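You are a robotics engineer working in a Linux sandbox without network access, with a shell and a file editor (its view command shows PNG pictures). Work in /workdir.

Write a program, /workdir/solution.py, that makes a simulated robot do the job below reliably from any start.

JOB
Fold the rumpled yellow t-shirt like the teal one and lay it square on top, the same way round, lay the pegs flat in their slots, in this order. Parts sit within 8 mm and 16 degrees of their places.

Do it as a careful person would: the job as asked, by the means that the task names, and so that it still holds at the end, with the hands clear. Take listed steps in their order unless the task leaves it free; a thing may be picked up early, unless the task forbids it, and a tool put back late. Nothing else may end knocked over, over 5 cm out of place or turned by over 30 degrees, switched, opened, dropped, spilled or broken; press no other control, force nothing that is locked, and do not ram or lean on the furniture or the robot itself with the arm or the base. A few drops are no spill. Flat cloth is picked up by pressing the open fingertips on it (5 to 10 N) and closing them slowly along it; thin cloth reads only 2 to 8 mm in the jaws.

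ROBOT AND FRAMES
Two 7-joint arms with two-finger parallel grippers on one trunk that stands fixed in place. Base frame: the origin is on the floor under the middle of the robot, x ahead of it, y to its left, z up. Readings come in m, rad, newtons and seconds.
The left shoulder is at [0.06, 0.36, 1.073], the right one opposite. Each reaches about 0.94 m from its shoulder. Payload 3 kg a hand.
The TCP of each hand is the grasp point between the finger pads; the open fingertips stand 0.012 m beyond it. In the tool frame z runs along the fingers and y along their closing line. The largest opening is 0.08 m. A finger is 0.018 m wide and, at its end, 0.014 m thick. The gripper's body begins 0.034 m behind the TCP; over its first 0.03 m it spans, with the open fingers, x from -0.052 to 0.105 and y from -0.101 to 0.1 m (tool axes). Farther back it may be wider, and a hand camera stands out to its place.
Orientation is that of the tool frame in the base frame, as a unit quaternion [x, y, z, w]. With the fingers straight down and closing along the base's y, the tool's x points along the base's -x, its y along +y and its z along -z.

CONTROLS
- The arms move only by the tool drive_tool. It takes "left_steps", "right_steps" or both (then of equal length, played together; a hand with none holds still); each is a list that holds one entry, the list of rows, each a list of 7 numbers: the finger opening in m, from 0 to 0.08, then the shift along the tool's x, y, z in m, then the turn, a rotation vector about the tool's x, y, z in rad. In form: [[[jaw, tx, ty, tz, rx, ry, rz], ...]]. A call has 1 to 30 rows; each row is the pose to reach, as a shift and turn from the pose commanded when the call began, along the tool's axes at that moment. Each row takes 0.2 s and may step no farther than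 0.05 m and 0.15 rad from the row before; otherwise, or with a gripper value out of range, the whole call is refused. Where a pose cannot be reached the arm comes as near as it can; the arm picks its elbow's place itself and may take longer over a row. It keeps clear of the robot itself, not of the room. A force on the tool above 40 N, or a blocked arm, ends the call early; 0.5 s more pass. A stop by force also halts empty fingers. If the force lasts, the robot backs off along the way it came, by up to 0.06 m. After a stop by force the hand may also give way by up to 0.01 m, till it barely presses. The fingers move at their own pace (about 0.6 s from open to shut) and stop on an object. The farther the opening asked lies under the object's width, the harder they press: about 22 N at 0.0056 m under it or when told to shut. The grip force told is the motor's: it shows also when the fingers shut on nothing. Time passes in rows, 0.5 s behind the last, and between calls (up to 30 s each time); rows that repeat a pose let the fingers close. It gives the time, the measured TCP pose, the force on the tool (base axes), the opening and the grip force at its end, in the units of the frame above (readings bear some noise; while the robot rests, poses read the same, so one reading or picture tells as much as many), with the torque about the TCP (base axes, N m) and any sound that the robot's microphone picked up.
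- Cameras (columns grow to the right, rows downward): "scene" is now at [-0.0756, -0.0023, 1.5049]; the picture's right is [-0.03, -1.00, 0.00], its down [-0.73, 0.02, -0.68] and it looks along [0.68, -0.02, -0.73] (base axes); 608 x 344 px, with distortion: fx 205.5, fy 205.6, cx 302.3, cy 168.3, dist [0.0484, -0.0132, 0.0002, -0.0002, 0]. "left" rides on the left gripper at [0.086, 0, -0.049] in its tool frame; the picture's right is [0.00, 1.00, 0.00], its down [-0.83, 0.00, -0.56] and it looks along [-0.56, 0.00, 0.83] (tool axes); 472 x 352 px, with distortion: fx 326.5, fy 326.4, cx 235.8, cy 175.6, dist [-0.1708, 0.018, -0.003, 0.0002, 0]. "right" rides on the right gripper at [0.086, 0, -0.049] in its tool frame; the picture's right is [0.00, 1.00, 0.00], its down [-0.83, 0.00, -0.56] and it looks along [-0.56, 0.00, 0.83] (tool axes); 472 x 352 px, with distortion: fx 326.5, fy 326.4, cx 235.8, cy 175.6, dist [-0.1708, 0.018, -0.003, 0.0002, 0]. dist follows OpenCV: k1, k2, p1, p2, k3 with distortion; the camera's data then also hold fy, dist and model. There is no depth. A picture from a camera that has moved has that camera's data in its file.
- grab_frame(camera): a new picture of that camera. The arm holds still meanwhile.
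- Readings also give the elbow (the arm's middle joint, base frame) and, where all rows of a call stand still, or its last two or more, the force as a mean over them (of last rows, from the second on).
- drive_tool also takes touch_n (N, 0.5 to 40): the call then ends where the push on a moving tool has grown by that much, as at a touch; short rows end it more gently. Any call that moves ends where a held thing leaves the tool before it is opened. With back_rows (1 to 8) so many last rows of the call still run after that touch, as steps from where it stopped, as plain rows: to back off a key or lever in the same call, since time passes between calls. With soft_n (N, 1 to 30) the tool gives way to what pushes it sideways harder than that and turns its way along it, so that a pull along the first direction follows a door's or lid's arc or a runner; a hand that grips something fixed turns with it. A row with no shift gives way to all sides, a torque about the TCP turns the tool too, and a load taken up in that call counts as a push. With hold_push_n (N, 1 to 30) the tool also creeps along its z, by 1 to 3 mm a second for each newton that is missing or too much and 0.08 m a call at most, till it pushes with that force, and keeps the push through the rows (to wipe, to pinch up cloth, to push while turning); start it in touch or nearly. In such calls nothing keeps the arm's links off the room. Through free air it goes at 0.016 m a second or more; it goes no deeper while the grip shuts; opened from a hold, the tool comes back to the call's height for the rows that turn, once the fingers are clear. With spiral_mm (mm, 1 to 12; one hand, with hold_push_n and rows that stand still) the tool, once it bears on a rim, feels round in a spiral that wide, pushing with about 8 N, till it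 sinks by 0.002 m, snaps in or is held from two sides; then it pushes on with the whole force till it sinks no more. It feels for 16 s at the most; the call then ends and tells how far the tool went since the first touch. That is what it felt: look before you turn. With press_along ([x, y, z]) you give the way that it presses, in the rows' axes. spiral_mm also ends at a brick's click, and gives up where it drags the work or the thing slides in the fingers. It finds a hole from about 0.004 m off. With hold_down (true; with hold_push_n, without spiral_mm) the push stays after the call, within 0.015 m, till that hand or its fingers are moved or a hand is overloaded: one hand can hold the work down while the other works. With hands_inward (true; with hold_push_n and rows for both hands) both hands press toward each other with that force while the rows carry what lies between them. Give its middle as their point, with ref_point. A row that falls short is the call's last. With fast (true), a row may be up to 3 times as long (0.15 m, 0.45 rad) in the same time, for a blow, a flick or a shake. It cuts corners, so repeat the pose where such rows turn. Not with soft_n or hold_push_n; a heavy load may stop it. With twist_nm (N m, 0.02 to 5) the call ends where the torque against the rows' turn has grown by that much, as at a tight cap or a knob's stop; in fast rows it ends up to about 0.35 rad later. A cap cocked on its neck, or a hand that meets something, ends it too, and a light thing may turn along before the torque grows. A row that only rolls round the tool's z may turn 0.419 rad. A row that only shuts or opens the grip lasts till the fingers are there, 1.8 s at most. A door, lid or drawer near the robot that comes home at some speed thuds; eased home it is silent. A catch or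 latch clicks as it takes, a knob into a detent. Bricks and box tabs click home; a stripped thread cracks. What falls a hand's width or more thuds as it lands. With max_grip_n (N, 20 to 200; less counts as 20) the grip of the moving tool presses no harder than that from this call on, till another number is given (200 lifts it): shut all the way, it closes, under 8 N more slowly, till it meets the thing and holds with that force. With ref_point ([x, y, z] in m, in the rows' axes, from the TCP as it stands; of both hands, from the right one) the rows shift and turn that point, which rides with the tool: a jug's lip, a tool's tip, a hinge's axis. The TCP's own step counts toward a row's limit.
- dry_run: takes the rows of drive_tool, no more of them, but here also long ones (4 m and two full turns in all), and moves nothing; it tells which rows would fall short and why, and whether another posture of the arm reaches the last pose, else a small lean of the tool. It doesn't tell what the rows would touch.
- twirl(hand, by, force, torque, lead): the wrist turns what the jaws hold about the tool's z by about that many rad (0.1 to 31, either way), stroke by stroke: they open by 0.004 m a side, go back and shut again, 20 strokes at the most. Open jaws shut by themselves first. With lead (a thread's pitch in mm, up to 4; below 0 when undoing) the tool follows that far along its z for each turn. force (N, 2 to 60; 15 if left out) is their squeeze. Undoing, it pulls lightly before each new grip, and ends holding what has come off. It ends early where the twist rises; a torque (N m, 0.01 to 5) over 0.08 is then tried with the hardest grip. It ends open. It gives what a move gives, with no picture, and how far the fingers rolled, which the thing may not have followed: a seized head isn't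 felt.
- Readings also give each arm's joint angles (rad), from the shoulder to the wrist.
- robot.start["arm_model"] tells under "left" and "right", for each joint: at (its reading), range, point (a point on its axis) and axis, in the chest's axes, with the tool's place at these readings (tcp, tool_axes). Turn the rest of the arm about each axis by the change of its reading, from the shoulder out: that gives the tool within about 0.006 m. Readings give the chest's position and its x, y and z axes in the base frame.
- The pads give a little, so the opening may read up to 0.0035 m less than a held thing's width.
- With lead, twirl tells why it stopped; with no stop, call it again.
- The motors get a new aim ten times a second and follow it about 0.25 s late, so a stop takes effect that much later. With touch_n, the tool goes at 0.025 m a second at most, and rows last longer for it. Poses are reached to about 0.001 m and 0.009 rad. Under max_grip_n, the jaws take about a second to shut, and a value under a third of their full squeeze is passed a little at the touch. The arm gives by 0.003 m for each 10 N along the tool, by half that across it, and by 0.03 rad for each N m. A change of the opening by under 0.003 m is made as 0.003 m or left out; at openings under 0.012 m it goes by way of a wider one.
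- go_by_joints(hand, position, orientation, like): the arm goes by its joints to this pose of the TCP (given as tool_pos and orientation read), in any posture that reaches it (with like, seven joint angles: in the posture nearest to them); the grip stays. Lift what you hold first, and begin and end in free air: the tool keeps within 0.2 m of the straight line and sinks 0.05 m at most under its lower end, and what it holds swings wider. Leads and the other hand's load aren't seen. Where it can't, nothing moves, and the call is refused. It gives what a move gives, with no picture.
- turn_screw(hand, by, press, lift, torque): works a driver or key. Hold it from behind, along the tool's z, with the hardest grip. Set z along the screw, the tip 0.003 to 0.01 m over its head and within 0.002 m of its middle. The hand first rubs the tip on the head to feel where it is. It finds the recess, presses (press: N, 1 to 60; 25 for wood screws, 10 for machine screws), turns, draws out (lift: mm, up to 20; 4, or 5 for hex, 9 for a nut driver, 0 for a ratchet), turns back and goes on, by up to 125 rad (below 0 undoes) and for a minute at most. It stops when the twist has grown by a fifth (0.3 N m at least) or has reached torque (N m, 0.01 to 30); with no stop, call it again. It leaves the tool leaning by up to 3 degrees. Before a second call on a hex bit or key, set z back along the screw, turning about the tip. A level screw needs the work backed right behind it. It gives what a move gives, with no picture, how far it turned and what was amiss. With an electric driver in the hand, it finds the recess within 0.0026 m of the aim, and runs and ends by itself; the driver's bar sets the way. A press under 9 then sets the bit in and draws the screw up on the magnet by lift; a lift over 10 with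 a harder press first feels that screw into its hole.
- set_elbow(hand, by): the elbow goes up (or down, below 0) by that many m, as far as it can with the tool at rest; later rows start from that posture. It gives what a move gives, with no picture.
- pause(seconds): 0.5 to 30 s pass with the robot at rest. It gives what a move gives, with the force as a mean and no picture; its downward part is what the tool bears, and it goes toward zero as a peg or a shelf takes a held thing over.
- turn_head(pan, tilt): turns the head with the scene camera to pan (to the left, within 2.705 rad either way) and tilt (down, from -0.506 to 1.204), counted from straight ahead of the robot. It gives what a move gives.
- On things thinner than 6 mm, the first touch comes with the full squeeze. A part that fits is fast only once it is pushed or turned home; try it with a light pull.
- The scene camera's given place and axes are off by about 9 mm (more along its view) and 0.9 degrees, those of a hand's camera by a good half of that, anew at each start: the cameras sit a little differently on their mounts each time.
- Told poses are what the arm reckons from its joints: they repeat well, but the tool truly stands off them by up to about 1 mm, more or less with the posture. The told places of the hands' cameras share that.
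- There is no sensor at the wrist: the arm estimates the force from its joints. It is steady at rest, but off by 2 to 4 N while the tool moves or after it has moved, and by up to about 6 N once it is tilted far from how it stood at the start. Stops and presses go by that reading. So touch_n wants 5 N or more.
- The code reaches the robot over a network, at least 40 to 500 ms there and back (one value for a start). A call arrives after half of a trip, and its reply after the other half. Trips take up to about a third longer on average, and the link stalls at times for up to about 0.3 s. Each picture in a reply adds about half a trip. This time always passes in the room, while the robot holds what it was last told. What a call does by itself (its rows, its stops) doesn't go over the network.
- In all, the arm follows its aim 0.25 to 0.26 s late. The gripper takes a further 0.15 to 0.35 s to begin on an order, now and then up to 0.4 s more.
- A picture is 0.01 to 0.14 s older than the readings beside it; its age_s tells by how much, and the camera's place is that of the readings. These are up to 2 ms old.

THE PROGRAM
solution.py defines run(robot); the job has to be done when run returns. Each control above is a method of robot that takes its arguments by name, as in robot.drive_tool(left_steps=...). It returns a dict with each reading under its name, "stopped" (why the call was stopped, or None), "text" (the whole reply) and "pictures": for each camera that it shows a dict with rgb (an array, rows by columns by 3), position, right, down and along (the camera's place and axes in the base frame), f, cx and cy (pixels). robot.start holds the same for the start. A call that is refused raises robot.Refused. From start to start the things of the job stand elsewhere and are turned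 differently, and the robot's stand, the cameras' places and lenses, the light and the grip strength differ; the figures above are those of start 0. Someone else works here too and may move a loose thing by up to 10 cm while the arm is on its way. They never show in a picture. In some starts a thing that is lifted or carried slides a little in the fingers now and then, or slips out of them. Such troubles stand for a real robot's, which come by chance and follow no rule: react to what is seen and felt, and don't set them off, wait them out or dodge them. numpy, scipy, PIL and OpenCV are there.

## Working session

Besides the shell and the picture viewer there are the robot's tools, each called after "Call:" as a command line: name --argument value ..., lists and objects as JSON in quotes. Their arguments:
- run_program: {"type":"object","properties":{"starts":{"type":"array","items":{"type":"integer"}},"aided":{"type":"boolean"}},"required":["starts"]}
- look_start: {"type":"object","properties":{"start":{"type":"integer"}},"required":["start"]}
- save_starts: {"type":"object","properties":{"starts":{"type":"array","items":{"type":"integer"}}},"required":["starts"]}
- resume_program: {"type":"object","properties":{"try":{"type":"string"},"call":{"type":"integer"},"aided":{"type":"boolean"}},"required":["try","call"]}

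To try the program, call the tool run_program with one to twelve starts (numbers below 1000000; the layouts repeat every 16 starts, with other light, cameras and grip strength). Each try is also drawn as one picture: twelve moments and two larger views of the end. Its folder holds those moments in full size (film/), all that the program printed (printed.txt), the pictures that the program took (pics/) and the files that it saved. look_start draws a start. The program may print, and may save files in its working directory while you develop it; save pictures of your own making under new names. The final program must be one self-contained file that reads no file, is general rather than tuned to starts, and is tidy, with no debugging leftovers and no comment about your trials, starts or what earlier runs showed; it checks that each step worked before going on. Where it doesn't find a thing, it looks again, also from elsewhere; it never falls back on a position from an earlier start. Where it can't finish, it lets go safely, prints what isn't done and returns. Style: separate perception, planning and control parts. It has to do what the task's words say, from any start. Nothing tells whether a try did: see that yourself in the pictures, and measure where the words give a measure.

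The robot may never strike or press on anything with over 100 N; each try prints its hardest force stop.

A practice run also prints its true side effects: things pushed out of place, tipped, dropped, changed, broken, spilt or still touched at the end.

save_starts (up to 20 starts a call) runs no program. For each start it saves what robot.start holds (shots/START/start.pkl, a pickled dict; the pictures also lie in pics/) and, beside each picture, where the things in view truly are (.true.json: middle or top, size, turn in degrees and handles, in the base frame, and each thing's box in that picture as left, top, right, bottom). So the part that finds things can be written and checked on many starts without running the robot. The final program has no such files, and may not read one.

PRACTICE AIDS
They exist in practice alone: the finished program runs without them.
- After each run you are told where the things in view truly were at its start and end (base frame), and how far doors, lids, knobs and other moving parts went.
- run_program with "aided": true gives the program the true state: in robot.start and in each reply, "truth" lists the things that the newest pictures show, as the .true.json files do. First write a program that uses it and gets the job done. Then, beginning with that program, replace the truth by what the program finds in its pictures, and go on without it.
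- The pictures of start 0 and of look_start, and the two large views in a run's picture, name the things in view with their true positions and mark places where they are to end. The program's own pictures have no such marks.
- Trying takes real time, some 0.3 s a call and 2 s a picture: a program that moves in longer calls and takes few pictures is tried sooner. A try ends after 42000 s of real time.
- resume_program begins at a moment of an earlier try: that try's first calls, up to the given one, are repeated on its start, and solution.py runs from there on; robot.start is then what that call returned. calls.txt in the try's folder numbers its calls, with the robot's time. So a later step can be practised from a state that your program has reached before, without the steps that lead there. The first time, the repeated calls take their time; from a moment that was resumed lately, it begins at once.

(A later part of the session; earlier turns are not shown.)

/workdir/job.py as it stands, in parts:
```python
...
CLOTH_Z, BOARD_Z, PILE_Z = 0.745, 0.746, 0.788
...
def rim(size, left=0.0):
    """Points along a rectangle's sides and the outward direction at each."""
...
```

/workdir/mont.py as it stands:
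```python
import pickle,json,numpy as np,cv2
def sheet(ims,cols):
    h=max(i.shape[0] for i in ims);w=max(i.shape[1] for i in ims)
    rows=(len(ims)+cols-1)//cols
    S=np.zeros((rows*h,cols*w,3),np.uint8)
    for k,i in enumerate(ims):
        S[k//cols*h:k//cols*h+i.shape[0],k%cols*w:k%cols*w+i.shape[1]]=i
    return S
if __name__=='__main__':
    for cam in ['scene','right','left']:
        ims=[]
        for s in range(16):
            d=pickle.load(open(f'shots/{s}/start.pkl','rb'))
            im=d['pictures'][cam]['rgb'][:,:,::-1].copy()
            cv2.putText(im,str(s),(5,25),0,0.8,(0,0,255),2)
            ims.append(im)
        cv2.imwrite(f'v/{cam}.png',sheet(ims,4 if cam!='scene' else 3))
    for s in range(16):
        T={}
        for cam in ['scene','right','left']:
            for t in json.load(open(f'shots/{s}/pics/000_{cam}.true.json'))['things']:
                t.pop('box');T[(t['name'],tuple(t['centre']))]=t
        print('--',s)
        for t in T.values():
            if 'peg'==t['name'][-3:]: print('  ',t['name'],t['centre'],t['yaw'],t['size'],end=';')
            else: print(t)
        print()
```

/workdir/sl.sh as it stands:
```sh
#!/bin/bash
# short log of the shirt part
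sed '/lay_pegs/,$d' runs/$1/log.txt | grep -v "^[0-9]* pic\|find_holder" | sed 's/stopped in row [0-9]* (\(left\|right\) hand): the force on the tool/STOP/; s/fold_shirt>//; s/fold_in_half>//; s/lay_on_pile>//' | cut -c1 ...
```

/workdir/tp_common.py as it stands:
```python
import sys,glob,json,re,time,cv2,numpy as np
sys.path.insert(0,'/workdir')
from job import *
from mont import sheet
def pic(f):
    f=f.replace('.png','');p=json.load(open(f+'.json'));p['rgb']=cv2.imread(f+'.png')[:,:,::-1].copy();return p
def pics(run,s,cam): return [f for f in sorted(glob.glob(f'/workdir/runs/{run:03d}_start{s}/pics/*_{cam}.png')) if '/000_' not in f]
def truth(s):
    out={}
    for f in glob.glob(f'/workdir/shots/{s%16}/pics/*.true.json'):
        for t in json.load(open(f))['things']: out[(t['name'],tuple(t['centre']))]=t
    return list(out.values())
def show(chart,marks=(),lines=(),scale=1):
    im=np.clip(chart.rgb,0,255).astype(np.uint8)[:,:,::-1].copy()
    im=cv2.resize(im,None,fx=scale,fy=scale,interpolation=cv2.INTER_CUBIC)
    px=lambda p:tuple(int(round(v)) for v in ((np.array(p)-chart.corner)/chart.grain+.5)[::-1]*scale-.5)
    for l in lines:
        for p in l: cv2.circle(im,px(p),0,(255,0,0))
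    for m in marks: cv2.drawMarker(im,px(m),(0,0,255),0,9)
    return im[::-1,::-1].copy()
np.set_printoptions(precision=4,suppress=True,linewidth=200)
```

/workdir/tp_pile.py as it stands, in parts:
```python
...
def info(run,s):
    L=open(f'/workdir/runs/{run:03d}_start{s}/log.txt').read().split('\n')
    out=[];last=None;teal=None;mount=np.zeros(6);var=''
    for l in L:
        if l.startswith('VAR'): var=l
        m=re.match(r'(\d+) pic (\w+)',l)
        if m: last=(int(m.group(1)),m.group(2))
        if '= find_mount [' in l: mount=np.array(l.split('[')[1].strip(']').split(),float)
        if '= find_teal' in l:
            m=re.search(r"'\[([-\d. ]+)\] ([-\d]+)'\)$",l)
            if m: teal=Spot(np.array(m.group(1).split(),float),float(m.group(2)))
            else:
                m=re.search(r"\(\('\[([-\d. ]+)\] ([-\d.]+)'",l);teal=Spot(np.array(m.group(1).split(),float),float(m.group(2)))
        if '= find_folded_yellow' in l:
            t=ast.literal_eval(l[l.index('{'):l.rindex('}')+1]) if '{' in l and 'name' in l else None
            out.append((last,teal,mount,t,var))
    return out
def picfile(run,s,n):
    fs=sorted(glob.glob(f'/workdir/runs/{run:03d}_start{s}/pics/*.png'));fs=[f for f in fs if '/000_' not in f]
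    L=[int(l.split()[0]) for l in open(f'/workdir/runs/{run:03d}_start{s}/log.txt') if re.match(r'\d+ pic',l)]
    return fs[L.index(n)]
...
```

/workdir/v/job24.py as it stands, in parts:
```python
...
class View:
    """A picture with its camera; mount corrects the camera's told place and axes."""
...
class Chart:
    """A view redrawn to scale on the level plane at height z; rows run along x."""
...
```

Call:
run_program --starts '[32,33,34,35,36,37,38,39,40,41,44,47]' --aided true

```text
start 32: the program ran to its end; ended at 207 s after 82 calls; force stops 0; side effects: none; picture: runs/024_start32/film.png
truly, at the start (base frame, m): yellow t-shirt middle [0.821, -0.126, 0.772], its own corners (two of the hem, then the upper outer ends) [[0.742, -0.13, 0.741], [0.814, -0.122, 0.741], [0.87, -0.224, 0.741], [0.766, -0.049, 0.741]], the middle of its top edge [0.905, -0.148, 0.745], 21% lying open; peg holder middle [0.862, 0.3, 0.753], turned -92.0 degrees; red peg middle [0.747, 0.37, 0.754], turned -8.0 degrees; red peg middle [0.745, 0.304, 0.754], turned -178.0 degrees; red peg middle [0.742, 0.238, 0.754], turned 3.0 degrees; red peg middle [0.643, 0.348, 0.754], turned 167.0 degrees; red peg middle [0.64, 0.268, 0.754], turned -16.0 degrees
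truly, at the end (base frame, m): yellow t-shirt middle [0.767, -0.489, 0.803], its own corners (two of the hem, then the upper outer ends) [[0.841, -0.45, 0.794], [0.841, -0.517, 0.799], [0.791, -0.451, 0.789], [0.791, -0.471, 0.803]], the middle of its top edge [0.887, -0.507, 0.789], 30% lying open; peg holder middle [0.862, 0.3, 0.753], turned -92.0 degrees; red peg middle [0.747, 0.37, 0.754], turned -8.0 degrees; red peg middle [0.745, 0.304, 0.754], turned -178.0 degrees; red peg middle [0.742, 0.238, 0.754], turned 3.0 degrees; red peg middle [0.643, 0.348, 0.754], turned 167.0 degrees; red peg middle [0.64, 0.268, 0.754], turned -16.0 degrees; cork mat middle [0.757, 0.304, 0.743], turned -92.0 degrees; folded teal t-shirt middle [0.781, -0.494, 0.777], turned -91.0 degrees; folded red t-shirt middle [0.78, -0.493, 0.756], turned -94.0 degrees; white laundry board middle [0.779, -0.491, 0.743], turned -93.0 degrees; hall door lever middle [0.589, -0.834, 1.021], turned to -0.0 degrees (shut 0.0, open 40.0)
truly, parts that move: hall door lever turns from 0 (shut) to 40 (open) degrees: -0 at the start, -0 to -0 on the way, -0 at the end

start 33: the program ran to its end; ended at 181 s after 82 calls; force stops 0; side effects: none; picture: runs/024_start33/film.png
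truly, at the start (base frame, m): yellow t-shirt middle [0.821, -0.126, 0.772], its own corners (two of the hem, then the upper outer ends) [[0.742, -0.13, 0.741], [0.814, -0.122, 0.741], [0.87, -0.224, 0.741], [0.766, -0.049, 0.741]], the middle of its top edge [0.905, -0.148, 0.745], 21% lying open; peg holder middle [0.864, 0.285, 0.753], turned -90.0 degrees; red peg middle [0.748, 0.352, 0.754], turned -6.0 degrees; red peg middle [0.747, 0.286, 0.754], turned -176.0 degrees; red peg middle [0.747, 0.22, 0.754], turned 5.0 degrees; red peg middle [0.644, 0.327, 0.754], turned 169.0 degrees; red peg middle [0.644, 0.247, 0.754], turned -14.0 degrees; cork mat middle [0.759, 0.286, 0.743], turned -90.0 degrees
truly, at the end (base frame, m): yellow t-shirt middle [0.736, -0.453, 0.801], its own corners (two of the hem, then the upper outer ends) [[0.811, -0.374, 0.789], [0.807, -0.443, 0.796], [0.738, -0.412, 0.788], [0.773, -0.45, 0.792]], the middle of its top edge [0.853, -0.427, 0.789], 30% lying open; peg holder middle [0.864, 0.285, 0.753], turned -90.0 degrees; red peg middle [0.748, 0.352, 0.754], turned -6.0 degrees; red peg middle [0.747, 0.286, 0.754], turned -176.0 degrees; red peg middle [0.747, 0.22, 0.754], turned 5.0 degrees; red peg middle [0.644, 0.327, 0.754], turned 169.0 degrees; red peg middle [0.644, 0.247, 0.754], turned -14.0 degrees; cork mat middle [0.759, 0.286, 0.743], turned -90.0 degrees; folded teal t-shirt middle [0.757, -0.452, 0.777], turned -71.0 degrees; folded red t-shirt middle [0.755, -0.447, 0.756], turned -74.0 degrees; white laundry board middle [0.753, -0.45, 0.743], turned -72.0 degrees; hall door lever middle [0.589, -0.834, 1.021], turned to -0.0 degrees (shut 0.0, open 40.0)
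truly, parts that move: hall door lever turns from 0 (shut) to 40 (open) degrees: -0 at the start, -0 to -0 on the way, -0 at the end

start 34: the program ran to its end; ended at 208 s after 82 calls; force stops 0; side effects: none; picture: runs/024_start34/film.png
truly, at the start (base frame, m): yellow t-shirt middle [0.821, -0.126, 0.772], its own corners (two of the hem, then the upper outer ends) [[0.742, -0.13, 0.741], [0.814, -0.122, 0.741], [0.87, -0.224, 0.741], [0.766, -0.049, 0.741]], the middle of its top edge [0.905, -0.148, 0.745], 21% lying open; peg holder middle [0.863, 0.295, 0.753], turned -90.0 degrees; red peg middle [0.746, 0.361, 0.754], turned -6.0 degrees; red peg middle [0.746, 0.295, 0.754], turned -176.0 degrees; red peg middle [0.746, 0.229, 0.754], turned 5.0 degrees; red peg middle [0.643, 0.335, 0.754], turned 169.0 degrees; red peg middle [0.643, 0.255, 0.754], turned -14.0 degrees
truly, at the end (base frame, m): yellow t-shirt middle [0.724, -0.492, 0.802], its own corners (two of the hem, then the upper outer ends) [[0.804, -0.442, 0.789], [0.8, -0.506, 0.797], [0.754, -0.447, 0.789], [0.744, -0.491, 0.799]], the middle of its top edge [0.846, -0.495, 0.79], 29% lying open; peg holder middle [0.863, 0.295, 0.753], turned -90.0 degrees; red peg middle [0.746, 0.361, 0.754], turned -6.0 degrees; red peg middle [0.746, 0.295, 0.754], turned -176.0 degrees; red peg middle [0.746, 0.229, 0.754], turned 5.0 degrees; red peg middle [0.643, 0.335, 0.754], turned 169.0 degrees; red peg middle [0.643, 0.255, 0.754], turned -14.0 degrees; cork mat middle [0.758, 0.295, 0.743], turned -90.0 degrees; folded teal t-shirt middle [0.734, -0.493, 0.777], turned -89.0 degrees; folded red t-shirt middle [0.732, -0.49, 0.756], turned -92.0 degrees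; white laundry board middle [0.731, -0.49, 0.743], turned -90.0 degrees; hall door lever middle [0.589, -0.834, 1.021], turned to -0.0 degrees (shut 0.0, open 40.0)
truly, parts that move: hall door lever turns from 0 (shut) to 40 (open) degrees: -0 at the start, -0 to -0 on the way, -0 at the end

start 35: the program ran to its end; ended at 181 s after 77 calls; force stops 0; side effects: none; picture: runs/024_start35/film.png
truly, at the start (base frame, m): yellow t-shirt middle [0.821, -0.126, 0.772], its own corners (two of the hem, then the upper outer ends) [[0.742, -0.13, 0.741], [0.814, -0.122, 0.741], [0.87, -0.225, 0.741], [0.766, -0.049, 0.741]], the middle of its top edge [0.905, -0.149, 0.745], 21% lying open; peg holder middle [0.863, 0.295, 0.753], turned -90.0 degrees; red peg middle [0.746, 0.361, 0.754], turned -6.0 degrees; red peg middle [0.746, 0.295, 0.754], turned -176.0 degrees; red peg middle [0.746, 0.229, 0.754], turned 5.0 degrees; red peg middle [0.643, 0.335, 0.754], turned 169.0 degrees; red peg middle [0.643, 0.255, 0.754], turned -14.0 degrees
truly, at the end (base frame, m): yellow t-shirt middle [0.706, -0.412, 0.8], its own corners (two of the hem, then the upper outer ends) [[0.798, -0.35, 0.789], [0.775, -0.426, 0.789], [0.714, -0.372, 0.788], [0.75, -0.404, 0.791]], the middle of its top edge [0.827, -0.423, 0.789], 31% lying open; peg holder middle [0.863, 0.295, 0.753], turned -90.0 degrees; red peg middle [0.746, 0.361, 0.754], turned -6.0 degrees; red peg middle [0.746, 0.295, 0.754], turned -176.0 degrees; red peg middle [0.746, 0.229, 0.754], turned 5.0 degrees; red peg middle [0.643, 0.335, 0.754], turned 169.0 degrees; red peg middle [0.643, 0.255, 0.754], turned -14.0 degrees; cork mat middle [0.758, 0.295, 0.743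], turned -90.0 degrees; folded teal t-shirt middle [0.728, -0.412, 0.777], turned -88.0 degrees; folded red t-shirt middle [0.726, -0.408, 0.756], turned -91.0 degrees; white laundry board middle [0.725, -0.409, 0.743], turned -89.0 degrees; hall door lever middle [0.588, -0.834, 1.021], turned to -0.0 degrees (shut 0.0, open 40.0)
truly, parts that move: hall door lever turns from 0 (shut) to 40 (open) degrees: -0 at the start, -0 to -0 on the way, -0 at the end

start 36: the program ran to its end; ended at 124 s after 58 calls; force stops 0; side effects: none; picture: runs/024_start36/film.png
truly, at the start (base frame, m): yellow t-shirt middle [0.821, -0.126, 0.772], its own corners (two of the hem, then the upper outer ends) [[0.742, -0.13, 0.741], [0.814, -0.122, 0.741], [0.87, -0.225, 0.741], [0.766, -0.049, 0.741]], the middle of its top edge [0.905, -0.149, 0.745], 21% lying open; peg holder middle [0.863, 0.295, 0.753], turned -90.0 degrees; red peg middle [0.746, 0.361, 0.754], turned -6.0 degrees; red peg middle [0.746, 0.295, 0.754], turned -176.0 degrees; red peg middle [0.746, 0.229, 0.754], turned 5.0 degrees; red peg middle [0.643, 0.335, 0.754], turned 169.0 degrees; red peg middle [0.643, 0.255, 0.754], turned -14.0 degrees
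truly, at the end (base frame, m): yellow t-shirt middle [0.781, -0.051, 0.747], its own corners (two of the hem, then the upper outer ends) [[0.622, 0.135, 0.744], [0.571, -0.178, 0.753], [0.849, -0.291, 0.741], [0.882, 0.163, 0.741]], the middle of its top edge [0.873, -0.083, 0.742], 71% lying open; peg holder middle [0.863, 0.295, 0.753], turned -90.0 degrees; red peg middle [0.746, 0.361, 0.754], turned -6.0 degrees; red peg middle [0.746, 0.295, 0.754], turned -176.0 degrees; red peg middle [0.746, 0.229, 0.754], turned 5.0 degrees; red peg middle [0.643, 0.335, 0.754], turned 169.0 degrees; red peg middle [0.643, 0.255, 0.754], turned -14.0 degrees; cork mat middle [0.758, 0.295, 0.743], turned -90.0 degrees; folded teal t-shirt middle [0.759, -0.509, 0.777], turned -89.0 degrees; folded red t-shirt middle [0.758, -0.506, 0.756], turned -91.0 degrees; white laundry board middle [0.757, -0.506, 0.743], turned -90.0 degrees; hall door lever middle [0.588, -0.834, 1.021], turned to -0.0 degrees (shut 0.0, open 40.0)
truly, parts that move: hall door lever turns from 0 (shut) to 40 (open) degrees: -0 at the start, -0 to -0 on the way, -0 at the end

start 37: the program ran to its end; ended at 199 s after 82 calls; force stops 0; side effects: none; picture: runs/024_start37/film.png
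truly, at the start (base frame, m): yellow t-shirt middle [0.821, -0.126, 0.772], its own corners (two of the hem, then the upper outer ends) [[0.742, -0.13, 0.741], [0.814, -0.122, 0.741], [0.87, -0.224, 0.741], [0.766, -0.049, 0.741]], the middle of its top edge [0.905, -0.148, 0.745], 21% lying open; peg holder middle [0.863, 0.29, 0.753], turned -90.0 degrees; red peg middle [0.746, 0.356, 0.754], turned -6.0 degrees; red peg middle [0.746, 0.29, 0.754], turned -176.0 degrees; red peg middle [0.746, 0.224, 0.754], turned 5.0 degrees; red peg middle [0.643, 0.33, 0.754], turned 169.0 degrees; red peg middle [0.643, 0.25, 0.754], turned -14.0 degrees; cork mat middle [0.758, 0.29, 0.743], turned -90.0 degrees
truly, at the end (base frame, m): yellow t-shirt middle [0.764, -0.438, 0.801], its own corners (two of the hem, then the upper outer ends) [[0.834, -0.374, 0.79], [0.834, -0.451, 0.793], [0.784, -0.392, 0.789], [0.81, -0.43, 0.793]], the middle of its top edge [0.888, -0.439, 0.789], 30% lying open; peg holder middle [0.863, 0.29, 0.753], turned -90.0 degrees; red peg middle [0.746, 0.356, 0.754], turned -6.0 degrees; red peg middle [0.746, 0.29, 0.754], turned -176.0 degrees; red peg middle [0.746, 0.224, 0.754], turned 5.0 degrees; red peg middle [0.643, 0.33, 0.754], turned 169.0 degrees; red peg middle [0.643, 0.25, 0.754], turned -14.0 degrees; cork mat middle [0.758, 0.29, 0.743], turned -90.0 degrees; folded teal t-shirt middle [0.778, -0.437, 0.777], turned -84.0 degrees; folded red t-shirt middle [0.779, -0.43, 0.756], turned -87.0 degrees; white laundry board middle [0.775, -0.433, 0.743], turned -86.0 degrees; hall door lever middle [0.589, -0.834, 1.021], turned to -0.0 degrees (shut 0.0, open 40.0)
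truly, parts that move: hall door lever turns from 0 (shut) to 40 (open) degrees: -0 at the start, -0 to -0 on the way, -0 at the end

start 38: the program ran to its end; ended at 196 s after 82 calls; force stops 0; side effects: none; picture: runs/024_start38/film.png
truly, at the start (base frame, m): yellow t-shirt middle [0.821, -0.126, 0.772], its own corners (two of the hem, then the upper outer ends) [[0.742, -0.13, 0.741], [0.814, -0.122, 0.741], [0.87, -0.225, 0.741], [0.766, -0.049, 0.741]], the middle of its top edge [0.905, -0.149, 0.745], 21% lying open; peg holder middle [0.862, 0.264, 0.753], turned -92.0 degrees; red peg middle [0.746, 0.333, 0.754], turned -8.0 degrees; red peg middle [0.745, 0.267, 0.754], turned -178.0 degrees; red peg middle [0.743, 0.201, 0.754], turned 3.0 degrees; red peg middle [0.643, 0.309, 0.754], turned 167.0 degrees; red peg middle [0.641, 0.229, 0.754], turned -16.0 degrees; cork mat middle [0.757, 0.266, 0.743], turned -92.0 degrees
truly, at the end (base frame, m): yellow t-shirt middle [0.718, -0.462, 0.802], its own corners (two of the hem, then the upper outer ends) [[0.799, -0.394, 0.789], [0.788, -0.483, 0.796], [0.729, -0.435, 0.788], [0.761, -0.45, 0.795]], the middle of its top edge [0.837, -0.458, 0.789], 31% lying open; peg holder middle [0.862, 0.264, 0.753], turned -92.0 degrees; red peg middle [0.746, 0.333, 0.754], turned -8.0 degrees; red peg middle [0.745, 0.267, 0.754], turned -178.0 degrees; red peg middle [0.743, 0.201, 0.754], turned 3.0 degrees; red peg middle [0.643, 0.309, 0.754], turned 167.0 degrees; red peg middle [0.641, 0.229, 0.754], turned -16.0 degrees; cork mat middle [0.757, 0.266, 0.743], turned -92.0 degrees; folded teal t-shirt middle [0.729, -0.464, 0.777], turned -82.0 degrees;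 folded red t-shirt middle [0.729, -0.456, 0.756], turned -85.0 degrees; white laundry board middle [0.726, -0.461, 0.743], turned -83.0 degrees; hall door lever middle [0.588, -0.834, 1.021], turned to -0.0 degrees (shut 0.0, open 40.0)
truly, parts that move: hall door lever turns from 0 (shut) to 40 (open) degrees: -0 at the start, -0 to -0 on the way, -0 at the end

start 39: the program ran to its end; ended at 223 s after 84 calls; force stops 0; side effects: none; picture: runs/024_start39/film.png
truly, at the start (base frame, m): yellow t-shirt middle [0.821, -0.126, 0.772], its own corners (two of the hem, then the upper outer ends) [[0.742, -0.13, 0.741], [0.814, -0.122, 0.741], [0.87, -0.224, 0.741], [0.766, -0.049, 0.741]], the middle of its top edge [0.905, -0.148, 0.745], 21% lying open; peg holder middle [0.863, 0.295, 0.753], turned -90.0 degrees; red peg middle [0.746, 0.361, 0.754], turned -6.0 degrees; red peg middle [0.746, 0.295, 0.754], turned -176.0 degrees; red peg middle [0.746, 0.229, 0.754], turned 5.0 degrees; red peg middle [0.643, 0.335, 0.754], turned 169.0 degrees; red peg middle [0.643, 0.255, 0.754], turned -14.0 degrees; cork mat middle [0.758, 0.295, 0.743], turned -90.0 degrees
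truly, at the end (base frame, m): yellow t-shirt middle [0.759, -0.45, 0.801], its own corners (two of the hem, then the upper outer ends) [[0.836, -0.387, 0.789], [0.829, -0.452, 0.797], [0.768, -0.409, 0.788], [0.785, -0.434, 0.794]], the middle of its top edge [0.877, -0.436, 0.789], 30% lying open; peg holder middle [0.863, 0.295, 0.753], turned -90.0 degrees; red peg middle [0.746, 0.361, 0.754], turned -6.0 degrees; red peg middle [0.746, 0.295, 0.754], turned -176.0 degrees; red peg middle [0.746, 0.229, 0.754], turned 5.0 degrees; red peg middle [0.643, 0.335, 0.754], turned 169.0 degrees; red peg middle [0.643, 0.255, 0.754], turned -14.0 degrees; cork mat middle [0.758, 0.295, 0.743], turned -90.0 degrees; folded teal t-shirt middle [0.775, -0.447, 0.777], turned -77.0 degrees; folded red t-shirt middle [0.774, -0.437, 0.756], turned -80.0 degrees; white laundry board middle [0.772, -0.444, 0.743], turned -79.0 degrees; hall door lever middle [0.589, -0.834, 1.021], turned to -0.0 degrees (shut 0.0, open 40.0)
truly, parts that move: hall door lever turns from 0 (shut) to 40 (open) degrees: -0 at the start, -0 to -0 on the way, -0 at the end

start 40: the program ran to its end; ended at 196 s after 82 calls; force stops 0; side effects: none; picture: runs/024_start40/film.png
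truly, at the start (base frame, m): yellow t-shirt middle [0.821, -0.126, 0.772], its own corners (two of the hem, then the upper outer ends) [[0.742, -0.13, 0.741], [0.814, -0.122, 0.741], [0.87, -0.224, 0.741], [0.766, -0.049, 0.741]], the middle of its top edge [0.905, -0.148, 0.745], 21% lying open; peg holder middle [0.863, 0.295, 0.753], turned -90.0 degrees; red peg middle [0.746, 0.361, 0.754], turned -6.0 degrees; red peg middle [0.746, 0.295, 0.754], turned -176.0 degrees; red peg middle [0.746, 0.229, 0.754], turned 5.0 degrees; red peg middle [0.643, 0.335, 0.754], turned 169.0 degrees; red peg middle [0.643, 0.255, 0.754], turned -14.0 degrees
truly, at the end (base frame, m): yellow t-shirt middle [0.749, -0.488, 0.802], its own corners (two of the hem, then the upper outer ends) [[0.825, -0.463, 0.792], [0.817, -0.528, 0.802], [0.78, -0.449, 0.788], [0.784, -0.488, 0.802]], the middle of its top edge [0.865, -0.524, 0.789], 29% lying open; peg holder middle [0.863, 0.295, 0.753], turned -90.0 degrees; red peg middle [0.746, 0.361, 0.754], turned -6.0 degrees; red peg middle [0.746, 0.295, 0.754], turned -176.0 degrees; red peg middle [0.746, 0.229, 0.754], turned 5.0 degrees; red peg middle [0.643, 0.335, 0.754], turned 169.0 degrees; red peg middle [0.643, 0.255, 0.754], turned -14.0 degrees; cork mat middle [0.758, 0.295, 0.743], turned -90.0 degrees; folded teal t-shirt middle [0.764, -0.493, 0.777], turned -101.0 degrees; folded red t-shirt middle [0.762, -0.494, 0.756], turned -103.0 degrees; white laundry board middle [0.761, -0.489, 0.743], turned -102.0 degrees; hall door lever middle [0.589, -0.834, 1.021], turned to -0.0 degrees (shut 0.0, open 40.0)
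truly, parts that move: hall door lever turns from 0 (shut) to 40 (open) degrees: -0 at the start, -0 to -0 on the way, -0 at the end

start 41: the program ran to its end; ended at 96 s after 53 calls; force stops 1, the hardest at 40 N; side effects: none; picture: runs/024_start41/film.png
truly, at the start (base frame, m): yellow t-shirt middle [0.821, -0.126, 0.772], its own corners (two of the hem, then the upper outer ends) [[0.742, -0.13, 0.741], [0.814, -0.122, 0.741], [0.87, -0.225, 0.741], [0.766, -0.049, 0.741]], the middle of its top edge [0.905, -0.149, 0.745], 21% lying open; peg holder middle [0.857, 0.292, 0.753], turned -96.0 degrees; red peg middle [0.748, 0.37, 0.754], turned -12.0 degrees; red peg middle [0.741, 0.305, 0.754], turned 178.0 degrees; red peg middle [0.733, 0.239, 0.754], turned -1.0 degrees; red peg middle [0.642, 0.356, 0.754], turned 163.0 degrees; red peg middle [0.634, 0.276, 0.754], turned -20.0 degrees
truly, at the end (base frame, m): yellow t-shirt middle [0.674, 0.059, 0.74], its own corners (two of the hem, then the upper outer ends) [[0.826, -0.025, 0.742], [0.547, -0.007, 0.732], [0.531, 0.035, 0.648], [0.874, 0.047, 0.75]], the middle of its top edge [0.669, -0.063, 0.742], 49% lying open; peg holder middle [0.857, 0.292, 0.753], turned -96.0 degrees; red peg middle [0.748, 0.37, 0.754], turned -12.0 degrees; red peg middle [0.741, 0.305, 0.754], turned 178.0 degrees; red peg middle [0.733, 0.239, 0.754], turned -1.0 degrees; red peg middle [0.642, 0.356, 0.754], turned 163.0 degrees; red peg middle [0.634, 0.276, 0.754], turned -20.0 degrees; cork mat middle [0.752, 0.303, 0.743], turned -96.0 degrees; folded teal t-shirt middle [0.772, -0.489, 0.777], turned -107.0 degrees; folded red t-shirt middle [0.77, -0.484, 0.756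], turned -110.0 degrees; white laundry board middle [0.77, -0.485, 0.743], turned -108.0 degrees; hall door lever middle [0.588, -0.834, 1.021], turned to -0.0 degrees (shut 0.0, open 40.0)
truly, parts that move: hall door lever turns from 0 (shut) to 40 (open) degrees: -0 at the start, -0 to -0 on the way, -0 at the end

start 44: the program ran to its end; ended at 185 s after 82 calls; force stops 0; side effects: none; picture: runs/024_start44/film.png
truly, at the start (base frame, m): yellow t-shirt middle [0.821, -0.126, 0.772], its own corners (two of the hem, then the upper outer ends) [[0.742, -0.13, 0.741], [0.814, -0.122, 0.741], [0.87, -0.225, 0.741], [0.766, -0.049, 0.741]], the middle of its top edge [0.905, -0.149, 0.745], 21% lying open; peg holder middle [0.863, 0.295, 0.753], turned -90.0 degrees; red peg middle [0.746, 0.361, 0.754], turned -6.0 degrees; red peg middle [0.746, 0.295, 0.754], turned -176.0 degrees; red peg middle [0.746, 0.229, 0.754], turned 5.0 degrees; red peg middle [0.643, 0.335, 0.754], turned 169.0 degrees; red peg middle [0.643, 0.255, 0.754], turned -14.0 degrees; cork mat middle [0.758, 0.295, 0.743], turned -90.0 degrees
truly, at the end (base frame, m): yellow t-shirt middle [0.784, -0.482, 0.801], its own corners (two of the hem, then the upper outer ends) [[0.872, -0.44, 0.789], [0.85, -0.512, 0.795], [0.832, -0.463, 0.789], [0.806, -0.491, 0.803]], the middle of its top edge [0.903, -0.49, 0.789], 30% lying open; peg holder middle [0.863, 0.295, 0.753], turned -90.0 degrees; red peg middle [0.746, 0.361, 0.754], turned -6.0 degrees; red peg middle [0.746, 0.295, 0.754], turned -176.0 degrees; red peg middle [0.746, 0.229, 0.754], turned 5.0 degrees; red peg middle [0.643, 0.335, 0.754], turned 169.0 degrees; red peg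 middle [0.643, 0.255, 0.754], turned -14.0 degrees; cork mat middle [0.758, 0.295, 0.743], turned -90.0 degrees; folded teal t-shirt middle [0.795, -0.483, 0.777], turned -93.0 degrees; folded red t-shirt middle [0.793, -0.483, 0.756], turned -96.0 degrees; white laundry board middle [0.792, -0.479, 0.743], turned -94.0 degrees; hall door lever middle [0.588, -0.834, 1.021], turned to -0.0 degrees (shut 0.0, open 40.0)
truly, parts that move: hall door lever turns from 0 (shut) to 40 (open) degrees: -0 at the start, -0 to -0 on the way, -0 at the end

start 47: the program ran to its end; ended at 196 s after 82 calls; force stops 0; side effects: none; picture: runs/024_start47/film.png
truly, at the start (base frame, m): yellow t-shirt middle [0.821, -0.126, 0.772], its own corners (two of the hem, then the upper outer ends) [[0.742, -0.13, 0.741], [0.814, -0.122, 0.741], [0.87, -0.224, 0.741], [0.766, -0.049, 0.741]], the middle of its top edge [0.905, -0.148, 0.745], 21% lying open; peg holder middle [0.863, 0.295, 0.753], turned -90.0 degrees; red peg middle [0.746, 0.361, 0.754], turned -6.0 degrees; red peg middle [0.746, 0.295, 0.754], turned -176.0 degrees; red peg middle [0.746, 0.229, 0.754], turned 5.0 degrees; red peg middle [0.643, 0.335, 0.754], turned 169.0 degrees; red peg middle [0.643, 0.255, 0.754], turned -14.0 degrees; cork mat middle [0.758, 0.295, 0.743], turned -90.0 degrees
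truly, at the end (base frame, m): yellow t-shirt middle [0.736, -0.49, 0.8], its own corners (two of the hem, then the upper outer ends) [[0.829, -0.472, 0.789], [0.807, -0.534, 0.79], [0.778, -0.456, 0.788], [0.763, -0.509, 0.793]], the middle of its top edge [0.851, -0.523, 0.789], 30% lying open; peg holder middle [0.863, 0.295, 0.753], turned -90.0 degrees; red peg middle [0.746, 0.361, 0.754], turned -6.0 degrees; red peg middle [0.746, 0.295, 0.754], turned -176.0 degrees; red peg middle [0.746, 0.229, 0.754], turned 5.0 degrees; red peg middle [0.643, 0.335, 0.754], turned 169.0 degrees; red peg middle [0.643, 0.255, 0.754], turned -14.0 degrees; cork mat middle [0.758, 0.295, 0.743], turned -90.0 degrees; folded teal t-shirt middle [0.743, -0.496, 0.777], turned -103.0 degrees; folded red t-shirt middle [0.741, -0.495, 0.756], turned -106.0 degrees; white laundry board middle [0.741, -0.492, 0.743], turned -104.0 degrees; hall door lever middle [0.589, -0.834, 1.021], turned to -0.0 degrees (shut 0.0, open 40.0)
truly, parts that move: hall door lever turns from 0 (shut) to 40 (open) degrees: -0 at the start, -0 to -0 on the way, -0 at the end
```

```bash
cd /workdir; python3 tp_pile.py 24 32 33 34 35 37 38 39 40 44 47; for s in 32 33 34 35 36 37 38 39 40 41 44 47; do echo -n "$s: "; grep -h "find_hem\|TROUBLE\|Not done\|END" runs/024_start$s/log.txt | sed "s/', \[\[.*//; s/  = find_hem (//" | cut -c1-120 | tr '\n' ';'; echo; done
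```

```text
32 VAR 0.013 0.14 0.073 FL,FR,NL,NR (82,104) (96,-95) (-117,82) (-115,-77) mid(-15,5) neck(106,-10) top 0.839
33 VAR 0.017 0.14 0.073 FL,FR,NL,NR (82,107) (87,-94) (-107,91) (-119,-83) mid(-21,6) neck(98,-6) top 0.833
34 VAR 0.013 0.152 0.073 FL,FR,NL,NR (78,103) (106,-90) (-117,72) (-117,-74) mid(-10,2) neck(112,-2) top 0.833
35 VAR 0.017 0.152 0.073 FL,FR,NL,NR (78,108) (82,-102) (-110,90) (-131,-92) mid(-22,2) neck(98,-15) top 0.828
37 VAR 0.017 0.14 0.081 FL,FR,NL,NR (81,94) (105,-89) (-116,81) (-118,-87) mid(-14,1) neck(109,-13) top 0.829
38 VAR 0.013 0.152 0.081 FL,FR,NL,NR (92,107) (95,-96) (-110,93) (-114,-85) mid(-10,4) neck(108,-8) top 0.837
39 VAR 0.017 0.152 0.081 FL,FR,NL,NR (87,96) (93,-97) (-115,86) (-121,-85) mid(-16,0) neck(102,-13) top 0.827
40 VAR 0.013 0.14 0.073 FL,FR,NL,NR (92,89) (93,-101) (-116,82) (-115,-87) mid(-16,3) neck(104,-11) top 0.831
44 VAR 0.013 0.14 0.081 FL,FR,NL,NR (85,107) (105,-81) (-109,93) (-108,-84) mid(-10,1) neck(109,-0) top 0.834
47 VAR 0.017 0.152 0.081 FL,FR,NL,NR (85,104) (102,-98) (-104,86) (-107,-80) mid(-8,4) neck(111,-3) top 0.83
32: '[0.577 -0.060] -0.1;END 0.379;
33: '[0.576 -0.067] 1.9;END 0.383;
34: '[0.581 -0.060] 0.1;END 0.388;
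35: '[0.578 -0.064] 0.7;END 0.374;
36: '[0.579 -0.054] -0.0;  TROUBLE a side of the shirt was missed;'[0.581 -0.043] -2.8;  TROUBLE a side of the shirt was missed;'[0.585 -0.031] -6.1;  TROUBLE a side of the shirt was missed;Not done: folding the shirt: a side of the shirt was missed.;END 0.3931;
37: '[0.571 -0.061] 0.5;END 0.372;
38: '[0.582 -0.063] -0.1;END 0.3691;
39: '[0.578 -0.061] 0.5;END 0.384;
40: '[0.574 -0.051] -1.3;END 0.389;
41: '[0.577 -0.059] 0.4;  TROUBLE a move was stopped (stopped in row 4 (right hand): the force on the tool passed its limit at 40 N (the reading;Not done: folding the shirt: a move was stopped (stopped in row 4 (right hand): the force on the tool passed its limit a;END 0.3911;
44: '[0.581 -0.066] 0.8;END 0.3841;
47: '[0.570 -0.057] 0.0;END 0.3739;
```

View /workdir/v/a.png

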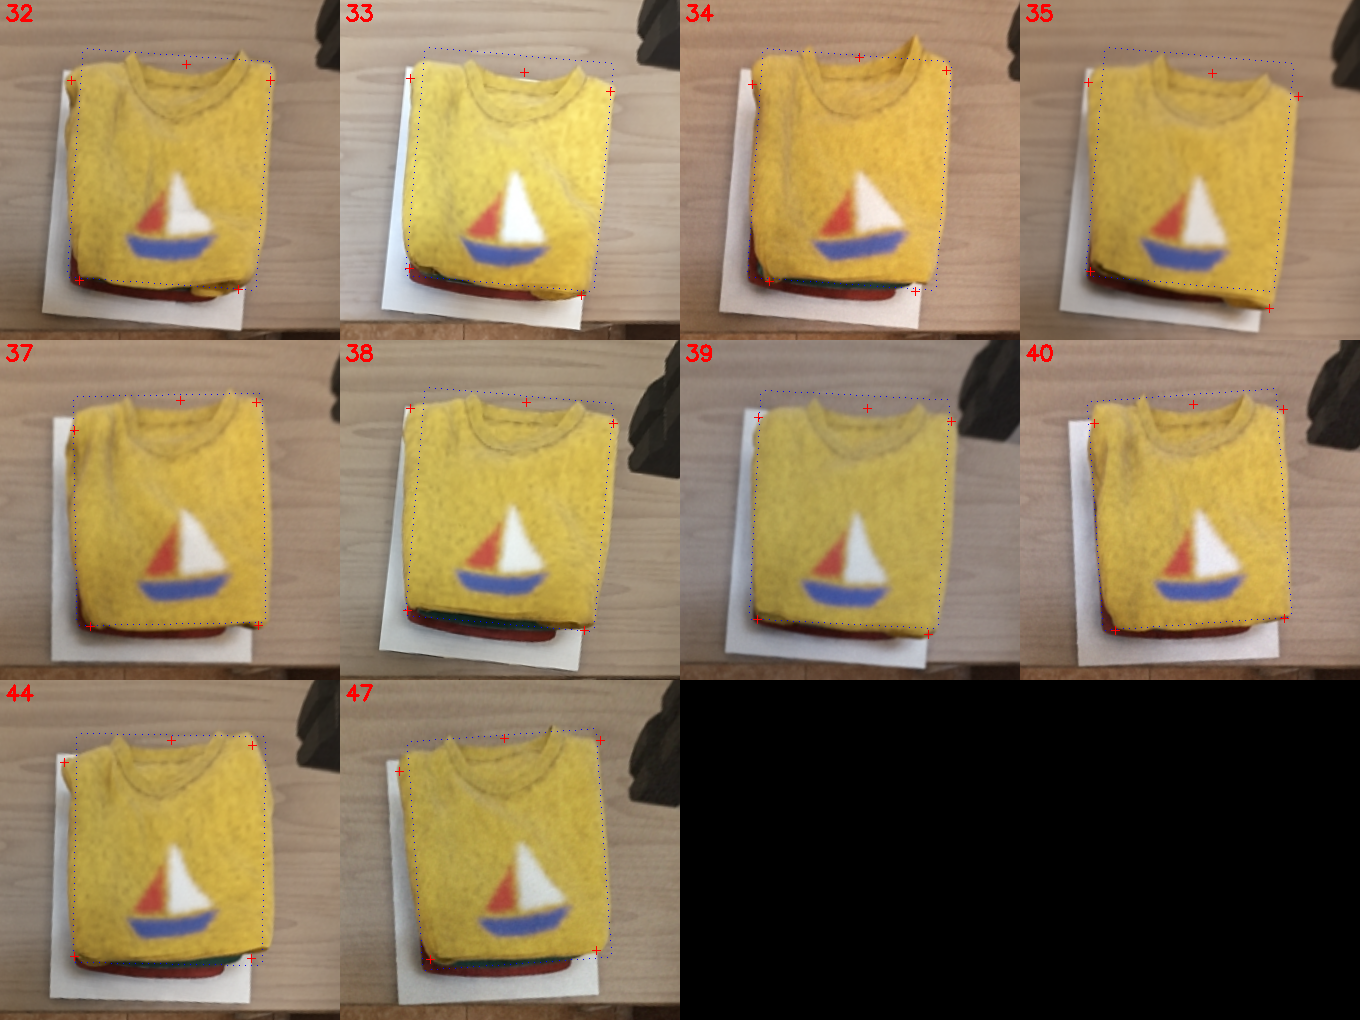

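```bash
cd /workdir && ./sl.sh 024_start36 175 | sed -n '/find_hem/,$p' | grep -v "let_go\|rest " | head -24; ./sl.sh 024_start41 175 | sed -n '/find_half_fold/,$p' | head -20; grep -h "halve_shirt>pinch" runs/024_start*/log.txt | grep -v "o0.039\|o0.040" | cut -c1-150; ls -la --time-style=full-iso runs/024_start*/log.txt | awk '{print $7}' | cut -c1-5 | tr '\n' ' '
```

```text
  = find_hem ('[0.579 -0.054] -0.0', [[0.583, 0.102, 0.75], [0.585, -0.212, 0.753]])
28 t53 halve_shirt>hover 13r  |l [0.783 0.085 0.813] o0.0400 f1 e0.22 |r [0.784 -0.193 0.815] o0.0397 f2 e-0.29
29 t55 halve_shirt>pinch 3r  |l [0.786 0.088 0.758] o0.0400 f1 e0.22 |r [0.786 -0.193 0.759] o0.0397 f3 e-0.29
30 t57 halve_shirt>pinch 3r  |l [0.787 0.087 0.755] o0.0040 f6 e0.22 |r [0.788 -0.193 0.758] o0.0000 f7 e-0.29
  TROUBLE a side of the shirt was missed
37 t72 fold_in_half 10r  |l [0.539 -0.020 1.120] o0.0800 f2 e0.27
  = find_hem ('[0.581 -0.043] -2.8', [[0.594, 0.114, 0.743], [0.579, -0.201, 0.753]])
39 t76 halve_shirt>hover 12r  |l [0.795 0.087 0.815] o0.0400 f1 e0.23 |r [0.780 -0.193 0.813] o0.0400 f1 e-0.33
40 t78 halve_shirt>pinch 3r  |l [0.794 0.087 0.759] o0.0400 f1 e0.23 |r [0.781 -0.193 0.758] o0.0400 f1 e-0.33
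41 t81 halve_shirt>pinch 3r  |l [0.797 0.086 0.755] o0.0037 f7 e0.23 |r [0.782 -0.193 0.757] o0.0000 f7 e-0.33
  TROUBLE a side of the shirt was missed
48 t97 fold_in_half 10r  |l [0.541 -0.021 1.120] o0.0797 f-1 e0.27
  = find_hem ('[0.585 -0.031] -6.1', [[0.608, 0.125, 0.743], [0.574, -0.189, 0.753]])
50 t101 halve_shirt>hover 12r  |l [0.806 0.084 0.815] o0.0397 f2 e0.23 |r [0.776 -0.194 0.815] o0.0400 f-0 e-0.33
51 t103 halve_shirt>pinch 3r  |l [0.806 0.086 0.758] o0.0397 f2 e0.23 |r [0.775 -0.192 0.759] o0.0400 f3 e-0.33
52 t110 halve_shirt>pinch 3r  |l [0.806 0.085 0.756] o0.0043 f7 e0.23 |r [0.776 -0.192 0.757] o0.0000 f7 e-0.33
  TROUBLE a side of the shirt was missed
Not done: folding the shirt: a side of the shirt was missed.
END 0.3931
  = find_half_fold (('[0.674 0.166] -90.9', '0.242'), [[[0.826, -0.025, 0.742], [0.547, -0.007, 0.732], [0.531, 0.035, 0.648], [0.874, 0.047, 0.75]], [0.669, -0.063, 0.742], 0
38 t74 look_for_board>search 3r  |r [0.620 -0.450 1.080] o0.0800 f-0 e-0.39
  = find_board ('[0.770 -0.483] -18.3', '[0.770 -0.485] -18')
40 t79 slide_board 20r  |r [0.756 -0.632 0.771] o0.0800 f0 e-0.47
41 t80 slide_board 23r STOP passed its limit at 40 N (t |r [0.757 -0.624 0.754] o0.0800 f1 e-0.47
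  TROUBLE a move was stopped (STOP passed its limit at 40 N (the readings are from after the stop); the commanded pose is now the measured one)
42 t82 let_go 5r  |l [0.601 0.051 1.081] o0.0800 f-0 e0.30 |r [0.756 -0.624 0.960] o0.0800 f0 e-0.45
43 t82 let_go>grip 1r  |l [0.600 0.051 1.081] o0.0800 f-0 e0.30 |r [0.756 -0.624 0.960] o0.0800 f-0 e-0.45
44 t84 let_go>rest joints  |l [0.680 0.270 1.020] o0.0800 f-1 e0.33
45 t87 let_go>rest joints  |r [0.620 -0.450 1.080] o0.0800 f-1 e-0.39
46 t88 fold_shirt 1r  |l [0.680 0.270 1.021] o0.0800 f-1 e0.33
47 t90 look_for_board>search 8r  |r [0.620 -0.215 1.080] o0.0800 f-1 e-0.34
  = find_board ('[0.768 -0.482] -17.2', '[0.770 -0.485] -18')
49 t93 fold_shirt 6r  |r [0.620 -0.451 1.080] o0.0800 f0 e-0.39
Not done: folding the shirt: a move was stopped (STOP passed its limit at 40 N (the readings are from after the stop); the commanded pose is now the measured one).
50 t94 let_go 1r  |l [0.680 0.270 1.021] o0.0800 f-2 e0.33 |r [0.620 -0.451 1.081] o0.0800 f0 e-0.39
51 t94 let_go>grip 1r  |l [0.680 0.270 1.021] o0.0800 f-2 e0.33 |r [0.620 -0.451 1.081] o0.0800 f0 e-0.39
52 t95 let_go>rest joints  |r [0.620 -0.451 1.081] o0.0800 f0 e-0.39
53 t96 let_go>rest joints  |l [0.680 0.270 1.021] o0.0800 f-2 e0.33
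END 0.3911
30 t58 halve_shirt>pinch 3r  |l [0.786 0.079 0.755] o0.0040 f7 e0.21 |r [0.785 -0.200 0.755] o0.0029 f7 e-0.31
30 t52 halve_shirt>pinch 3r  |l [0.779 0.079 0.755] o0.0038 f6 e0.21 |r [0.789 -0.200 0.757] o0.0038 f8 e-0.29
30 t65 halve_shirt>pinch 3r  |l [0.788 0.080 0.756] o0.0040 f7 e0.22 |r [0.790 -0.200 0.757] o0.0025 f7 e-0.31
30 t59 halve_shirt>pinch 3r  |l [0.784 0.079 0.755] o0.0037 f7 e0.21 |r [0.788 -0.200 0.756] o0.0033 f7 e-0.31
30 t57 halve_shirt>pinch 3r  |l [0.787 0.087 0.755] o0.0040 f6 e0.22 |r [0.788 -0.193 0.758] o0.0000 f7 e-0.29
41 t81 halve_shirt>pinch 3r  |l [0.797 0.086 0.755] o0.0037 f7 e0.23 |r [0.782 -0.193 0.757] o0.0000 f7 e-0.33
52 t110 halve_shirt>pinch 3r  |l [0.806 0.085 0.756] o0.0043 f7 e0.23 |r [0.776 -0.192 0.757] o0.0000 f7 e-0.33
30 t58 halve_shirt>pinch 3r  |l [0.778 0.080 0.753] o0.0032 f7 e0.20 |r [0.780 -0.199 0.756] o0.0032 f7 e-0.32
30 t64 halve_shirt>pinch 3r  |l [0.791 0.076 0.754] o0.0040 f7 e0.21 |r [0.792 -0.203 0.755] o0.0044 f7 e-0.32
30 t73 halve_shirt>pinch 3r  |l [0.784 0.081 0.754] o0.0040 f7 e0.21 |r [0.788 -0.199 0.756] o0.0024 f7 e-0.29
30 t64 halve_shirt>pinch 3r  |l [0.786 0.083 0.756] o0.0040 f6 e0.21 |r [0.778 -0.196 0.755] o0.0044 f7 e-0.29
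30 t53 halve_shirt>pinch 3r  |l [0.784 0.082 0.755] o0.0036 f7 e0.21 |r [0.786 -0.198 0.755] o0.0036 f7 e-0.31
30 t57 halve_shirt>pinch 3r  |l [0.787 0.077 0.755] o0.0045 f7 e0.22 |r [0.791 -0.203 0.756] o0.0039 f7 e-0.30
30 t57 halve_shirt>pinch 3r  |l [0.778 0.083 0.754] o0.0043 f7 e0.20 |r [0.778 -0.196 0.756] o0.0023 f7 e-0.32
06:28 06:26 06:30 06:29 06:13 06:28 06:28 06:32 06:28 06:02 06:25 06:29 
```

```bash
cd /workdir && sed -n 38,44p runs/024_start41/calls.txt | cut -c1-400; grep -A1 "^41 " runs/024_start41/log.txt | cut -c1-600; grep "slide_board" runs/022_start25/log.txt | head -3 | cut -c1-150; grep " 17r\| 18r\| 19r\| 20r" runs/023_start9/log.txt | head -3 | cut -c1-150; ls runs/024_start41/film; for s in 32 34 40 47; do grep "slide_board" runs/024_start$s/log.txt | head -2 | cut -c1-120; done
```

```text
38 73.6 s drive_tool
39 73.7 s grab_frame
40 78.7 s drive_tool
41 80.1 s drive_tool
42 81.7 s drive_tool
43 82.5 s drive_tool
44 84.2 s go_by_joints
41 t80 fold_shirt>slide_board 23r stopped in row 4 (right hand): the force on the tool passed its limit at 40 N (t |r [0.757 -0.624 0.754] o0.0800 f1 e-0.47
  TROUBLE a move was stopped (stopped in row 4 (right hand): the force on the tool passed its limit at 40 N (the readings are from after the stop); the commanded pose is now the measured one)
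40 t83 fold_shirt>slide_board 20r  |r [0.779 -0.640 0.770] o0.0801 f0 e-0.48
41 t88 fold_shirt>slide_board 23r  |r [0.793 -0.445 0.755] o0.0801 f-1 e-0.42
42 t92 fold_shirt>slide_board 17r  |r [0.655 -0.336 0.754] o0.0799 f1 e-0.36
5 t10  20r  |r [0.770 -0.636 0.770] o0.0801 f1 e-0.45
15 t25  19r  |r [0.619 -0.300 1.001] o0.0801 f1 e-0.44
00_0s.png
01_5s.png
02_19s.png
03_25s.png
04_35s.png
05_49s.png
06_59s.png
07_69s.png
08_79s.png
09_84s.png
10_96s.png
11_96s.png
40 t86 fold_shirt>slide_board 18r  |r [0.782 -0.644 0.772] o0.0796 f0 e-0.48
41 t92 fold_shirt>slide_board 23r  |r [0.773 -0.477 0.754] o0.0796 f-0 e-0.41
40 t93 fold_shirt>slide_board 18r  |r [0.754 -0.640 0.769] o0.0796 f1 e-0.48
41 t98 fold_shirt>slide_board 22r  |r [0.741 -0.481 0.754] o0.0796 f-0 e-0.41
40 t89 fold_shirt>slide_board 19r  |r [0.768 -0.649 0.770] o0.0796 f0 e-0.47
41 t94 fold_shirt>slide_board 23r  |r [0.790 -0.475 0.754] o0.0796 f1 e-0.40
40 t83 fold_shirt>slide_board 20r  |r [0.752 -0.653 0.771] o0.0800 f1 e-0.49
41 t89 fold_shirt>slide_board 23r  |r [0.786 -0.479 0.753] o0.0800 f3 e-0.42
```

```bash
cd /workdir && python3 - <<'EOF'
from tp_common import *
from tp_pile import picfile
ims=[]
for s,n,g in ((36,27,[(0.787,0.087),(0.788,-0.193)]),(36,38,[(0.797,0.086),(0.782,-0.193)]),(40,27,[(0.786,0.083),(0.778,-0.196)]),(32,27,[(0.786,0.079),(0.785,-0.2)])):
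    mount=np.array([l for l in open(f'runs/024_start{s}/log.txt') if 'find_mount' in l][0].split('[')[1].strip(']\n').split(),float)
    c=Chart(View(pic(picfile(24,s,n)),mount),CLOTH_Z,(0.76,-0.05),0.28,0.28/170)
    marks=[np.concatenate([rim(np.array([0.014,0.018]))[0]+np.array(xy)+[k*0.027,0] for k in(-1,1)]) for xy in g]
    im=show(c,[],marks);cv2.putText(im,str(s),(5,20),0,0.7,(0,0,255),2);ims.append(im)
cv2.imwrite('v/a.png',sheet(ims,4))
EOF
grep -h "^21 " runs/024_start{36,40,32,33,34}/log.txt | cut -c1-150
```

```text
21 t35 spread_shirt>pinch 3r  |l [0.754 -0.039 0.755] o0.0034 f7 e0.20 |r [0.877 -0.226 0.757] o0.0028 f6 e-0.30
21 t35 spread_shirt>pinch 3r  |l [0.755 -0.040 0.756] o0.0027 f7 e0.20 |r [0.878 -0.224 0.756] o0.0038 f7 e-0.29
21 t35 spread_shirt>pinch 3r  |l [0.754 -0.039 0.755] o0.0029 f7 e0.19 |r [0.878 -0.224 0.756] o0.0029 f6 e-0.30
21 t29 spread_shirt>pinch 3r  |l [0.758 -0.042 0.757] o0.0026 f6 e0.20 |r [0.879 -0.224 0.758] o0.0026 f7 e-0.29
21 t36 spread_shirt>pinch 3r  |l [0.755 -0.036 0.756] o0.0029 f8 e0.20 |r [0.879 -0.224 0.758] o0.0025 f8 e-0.30
```

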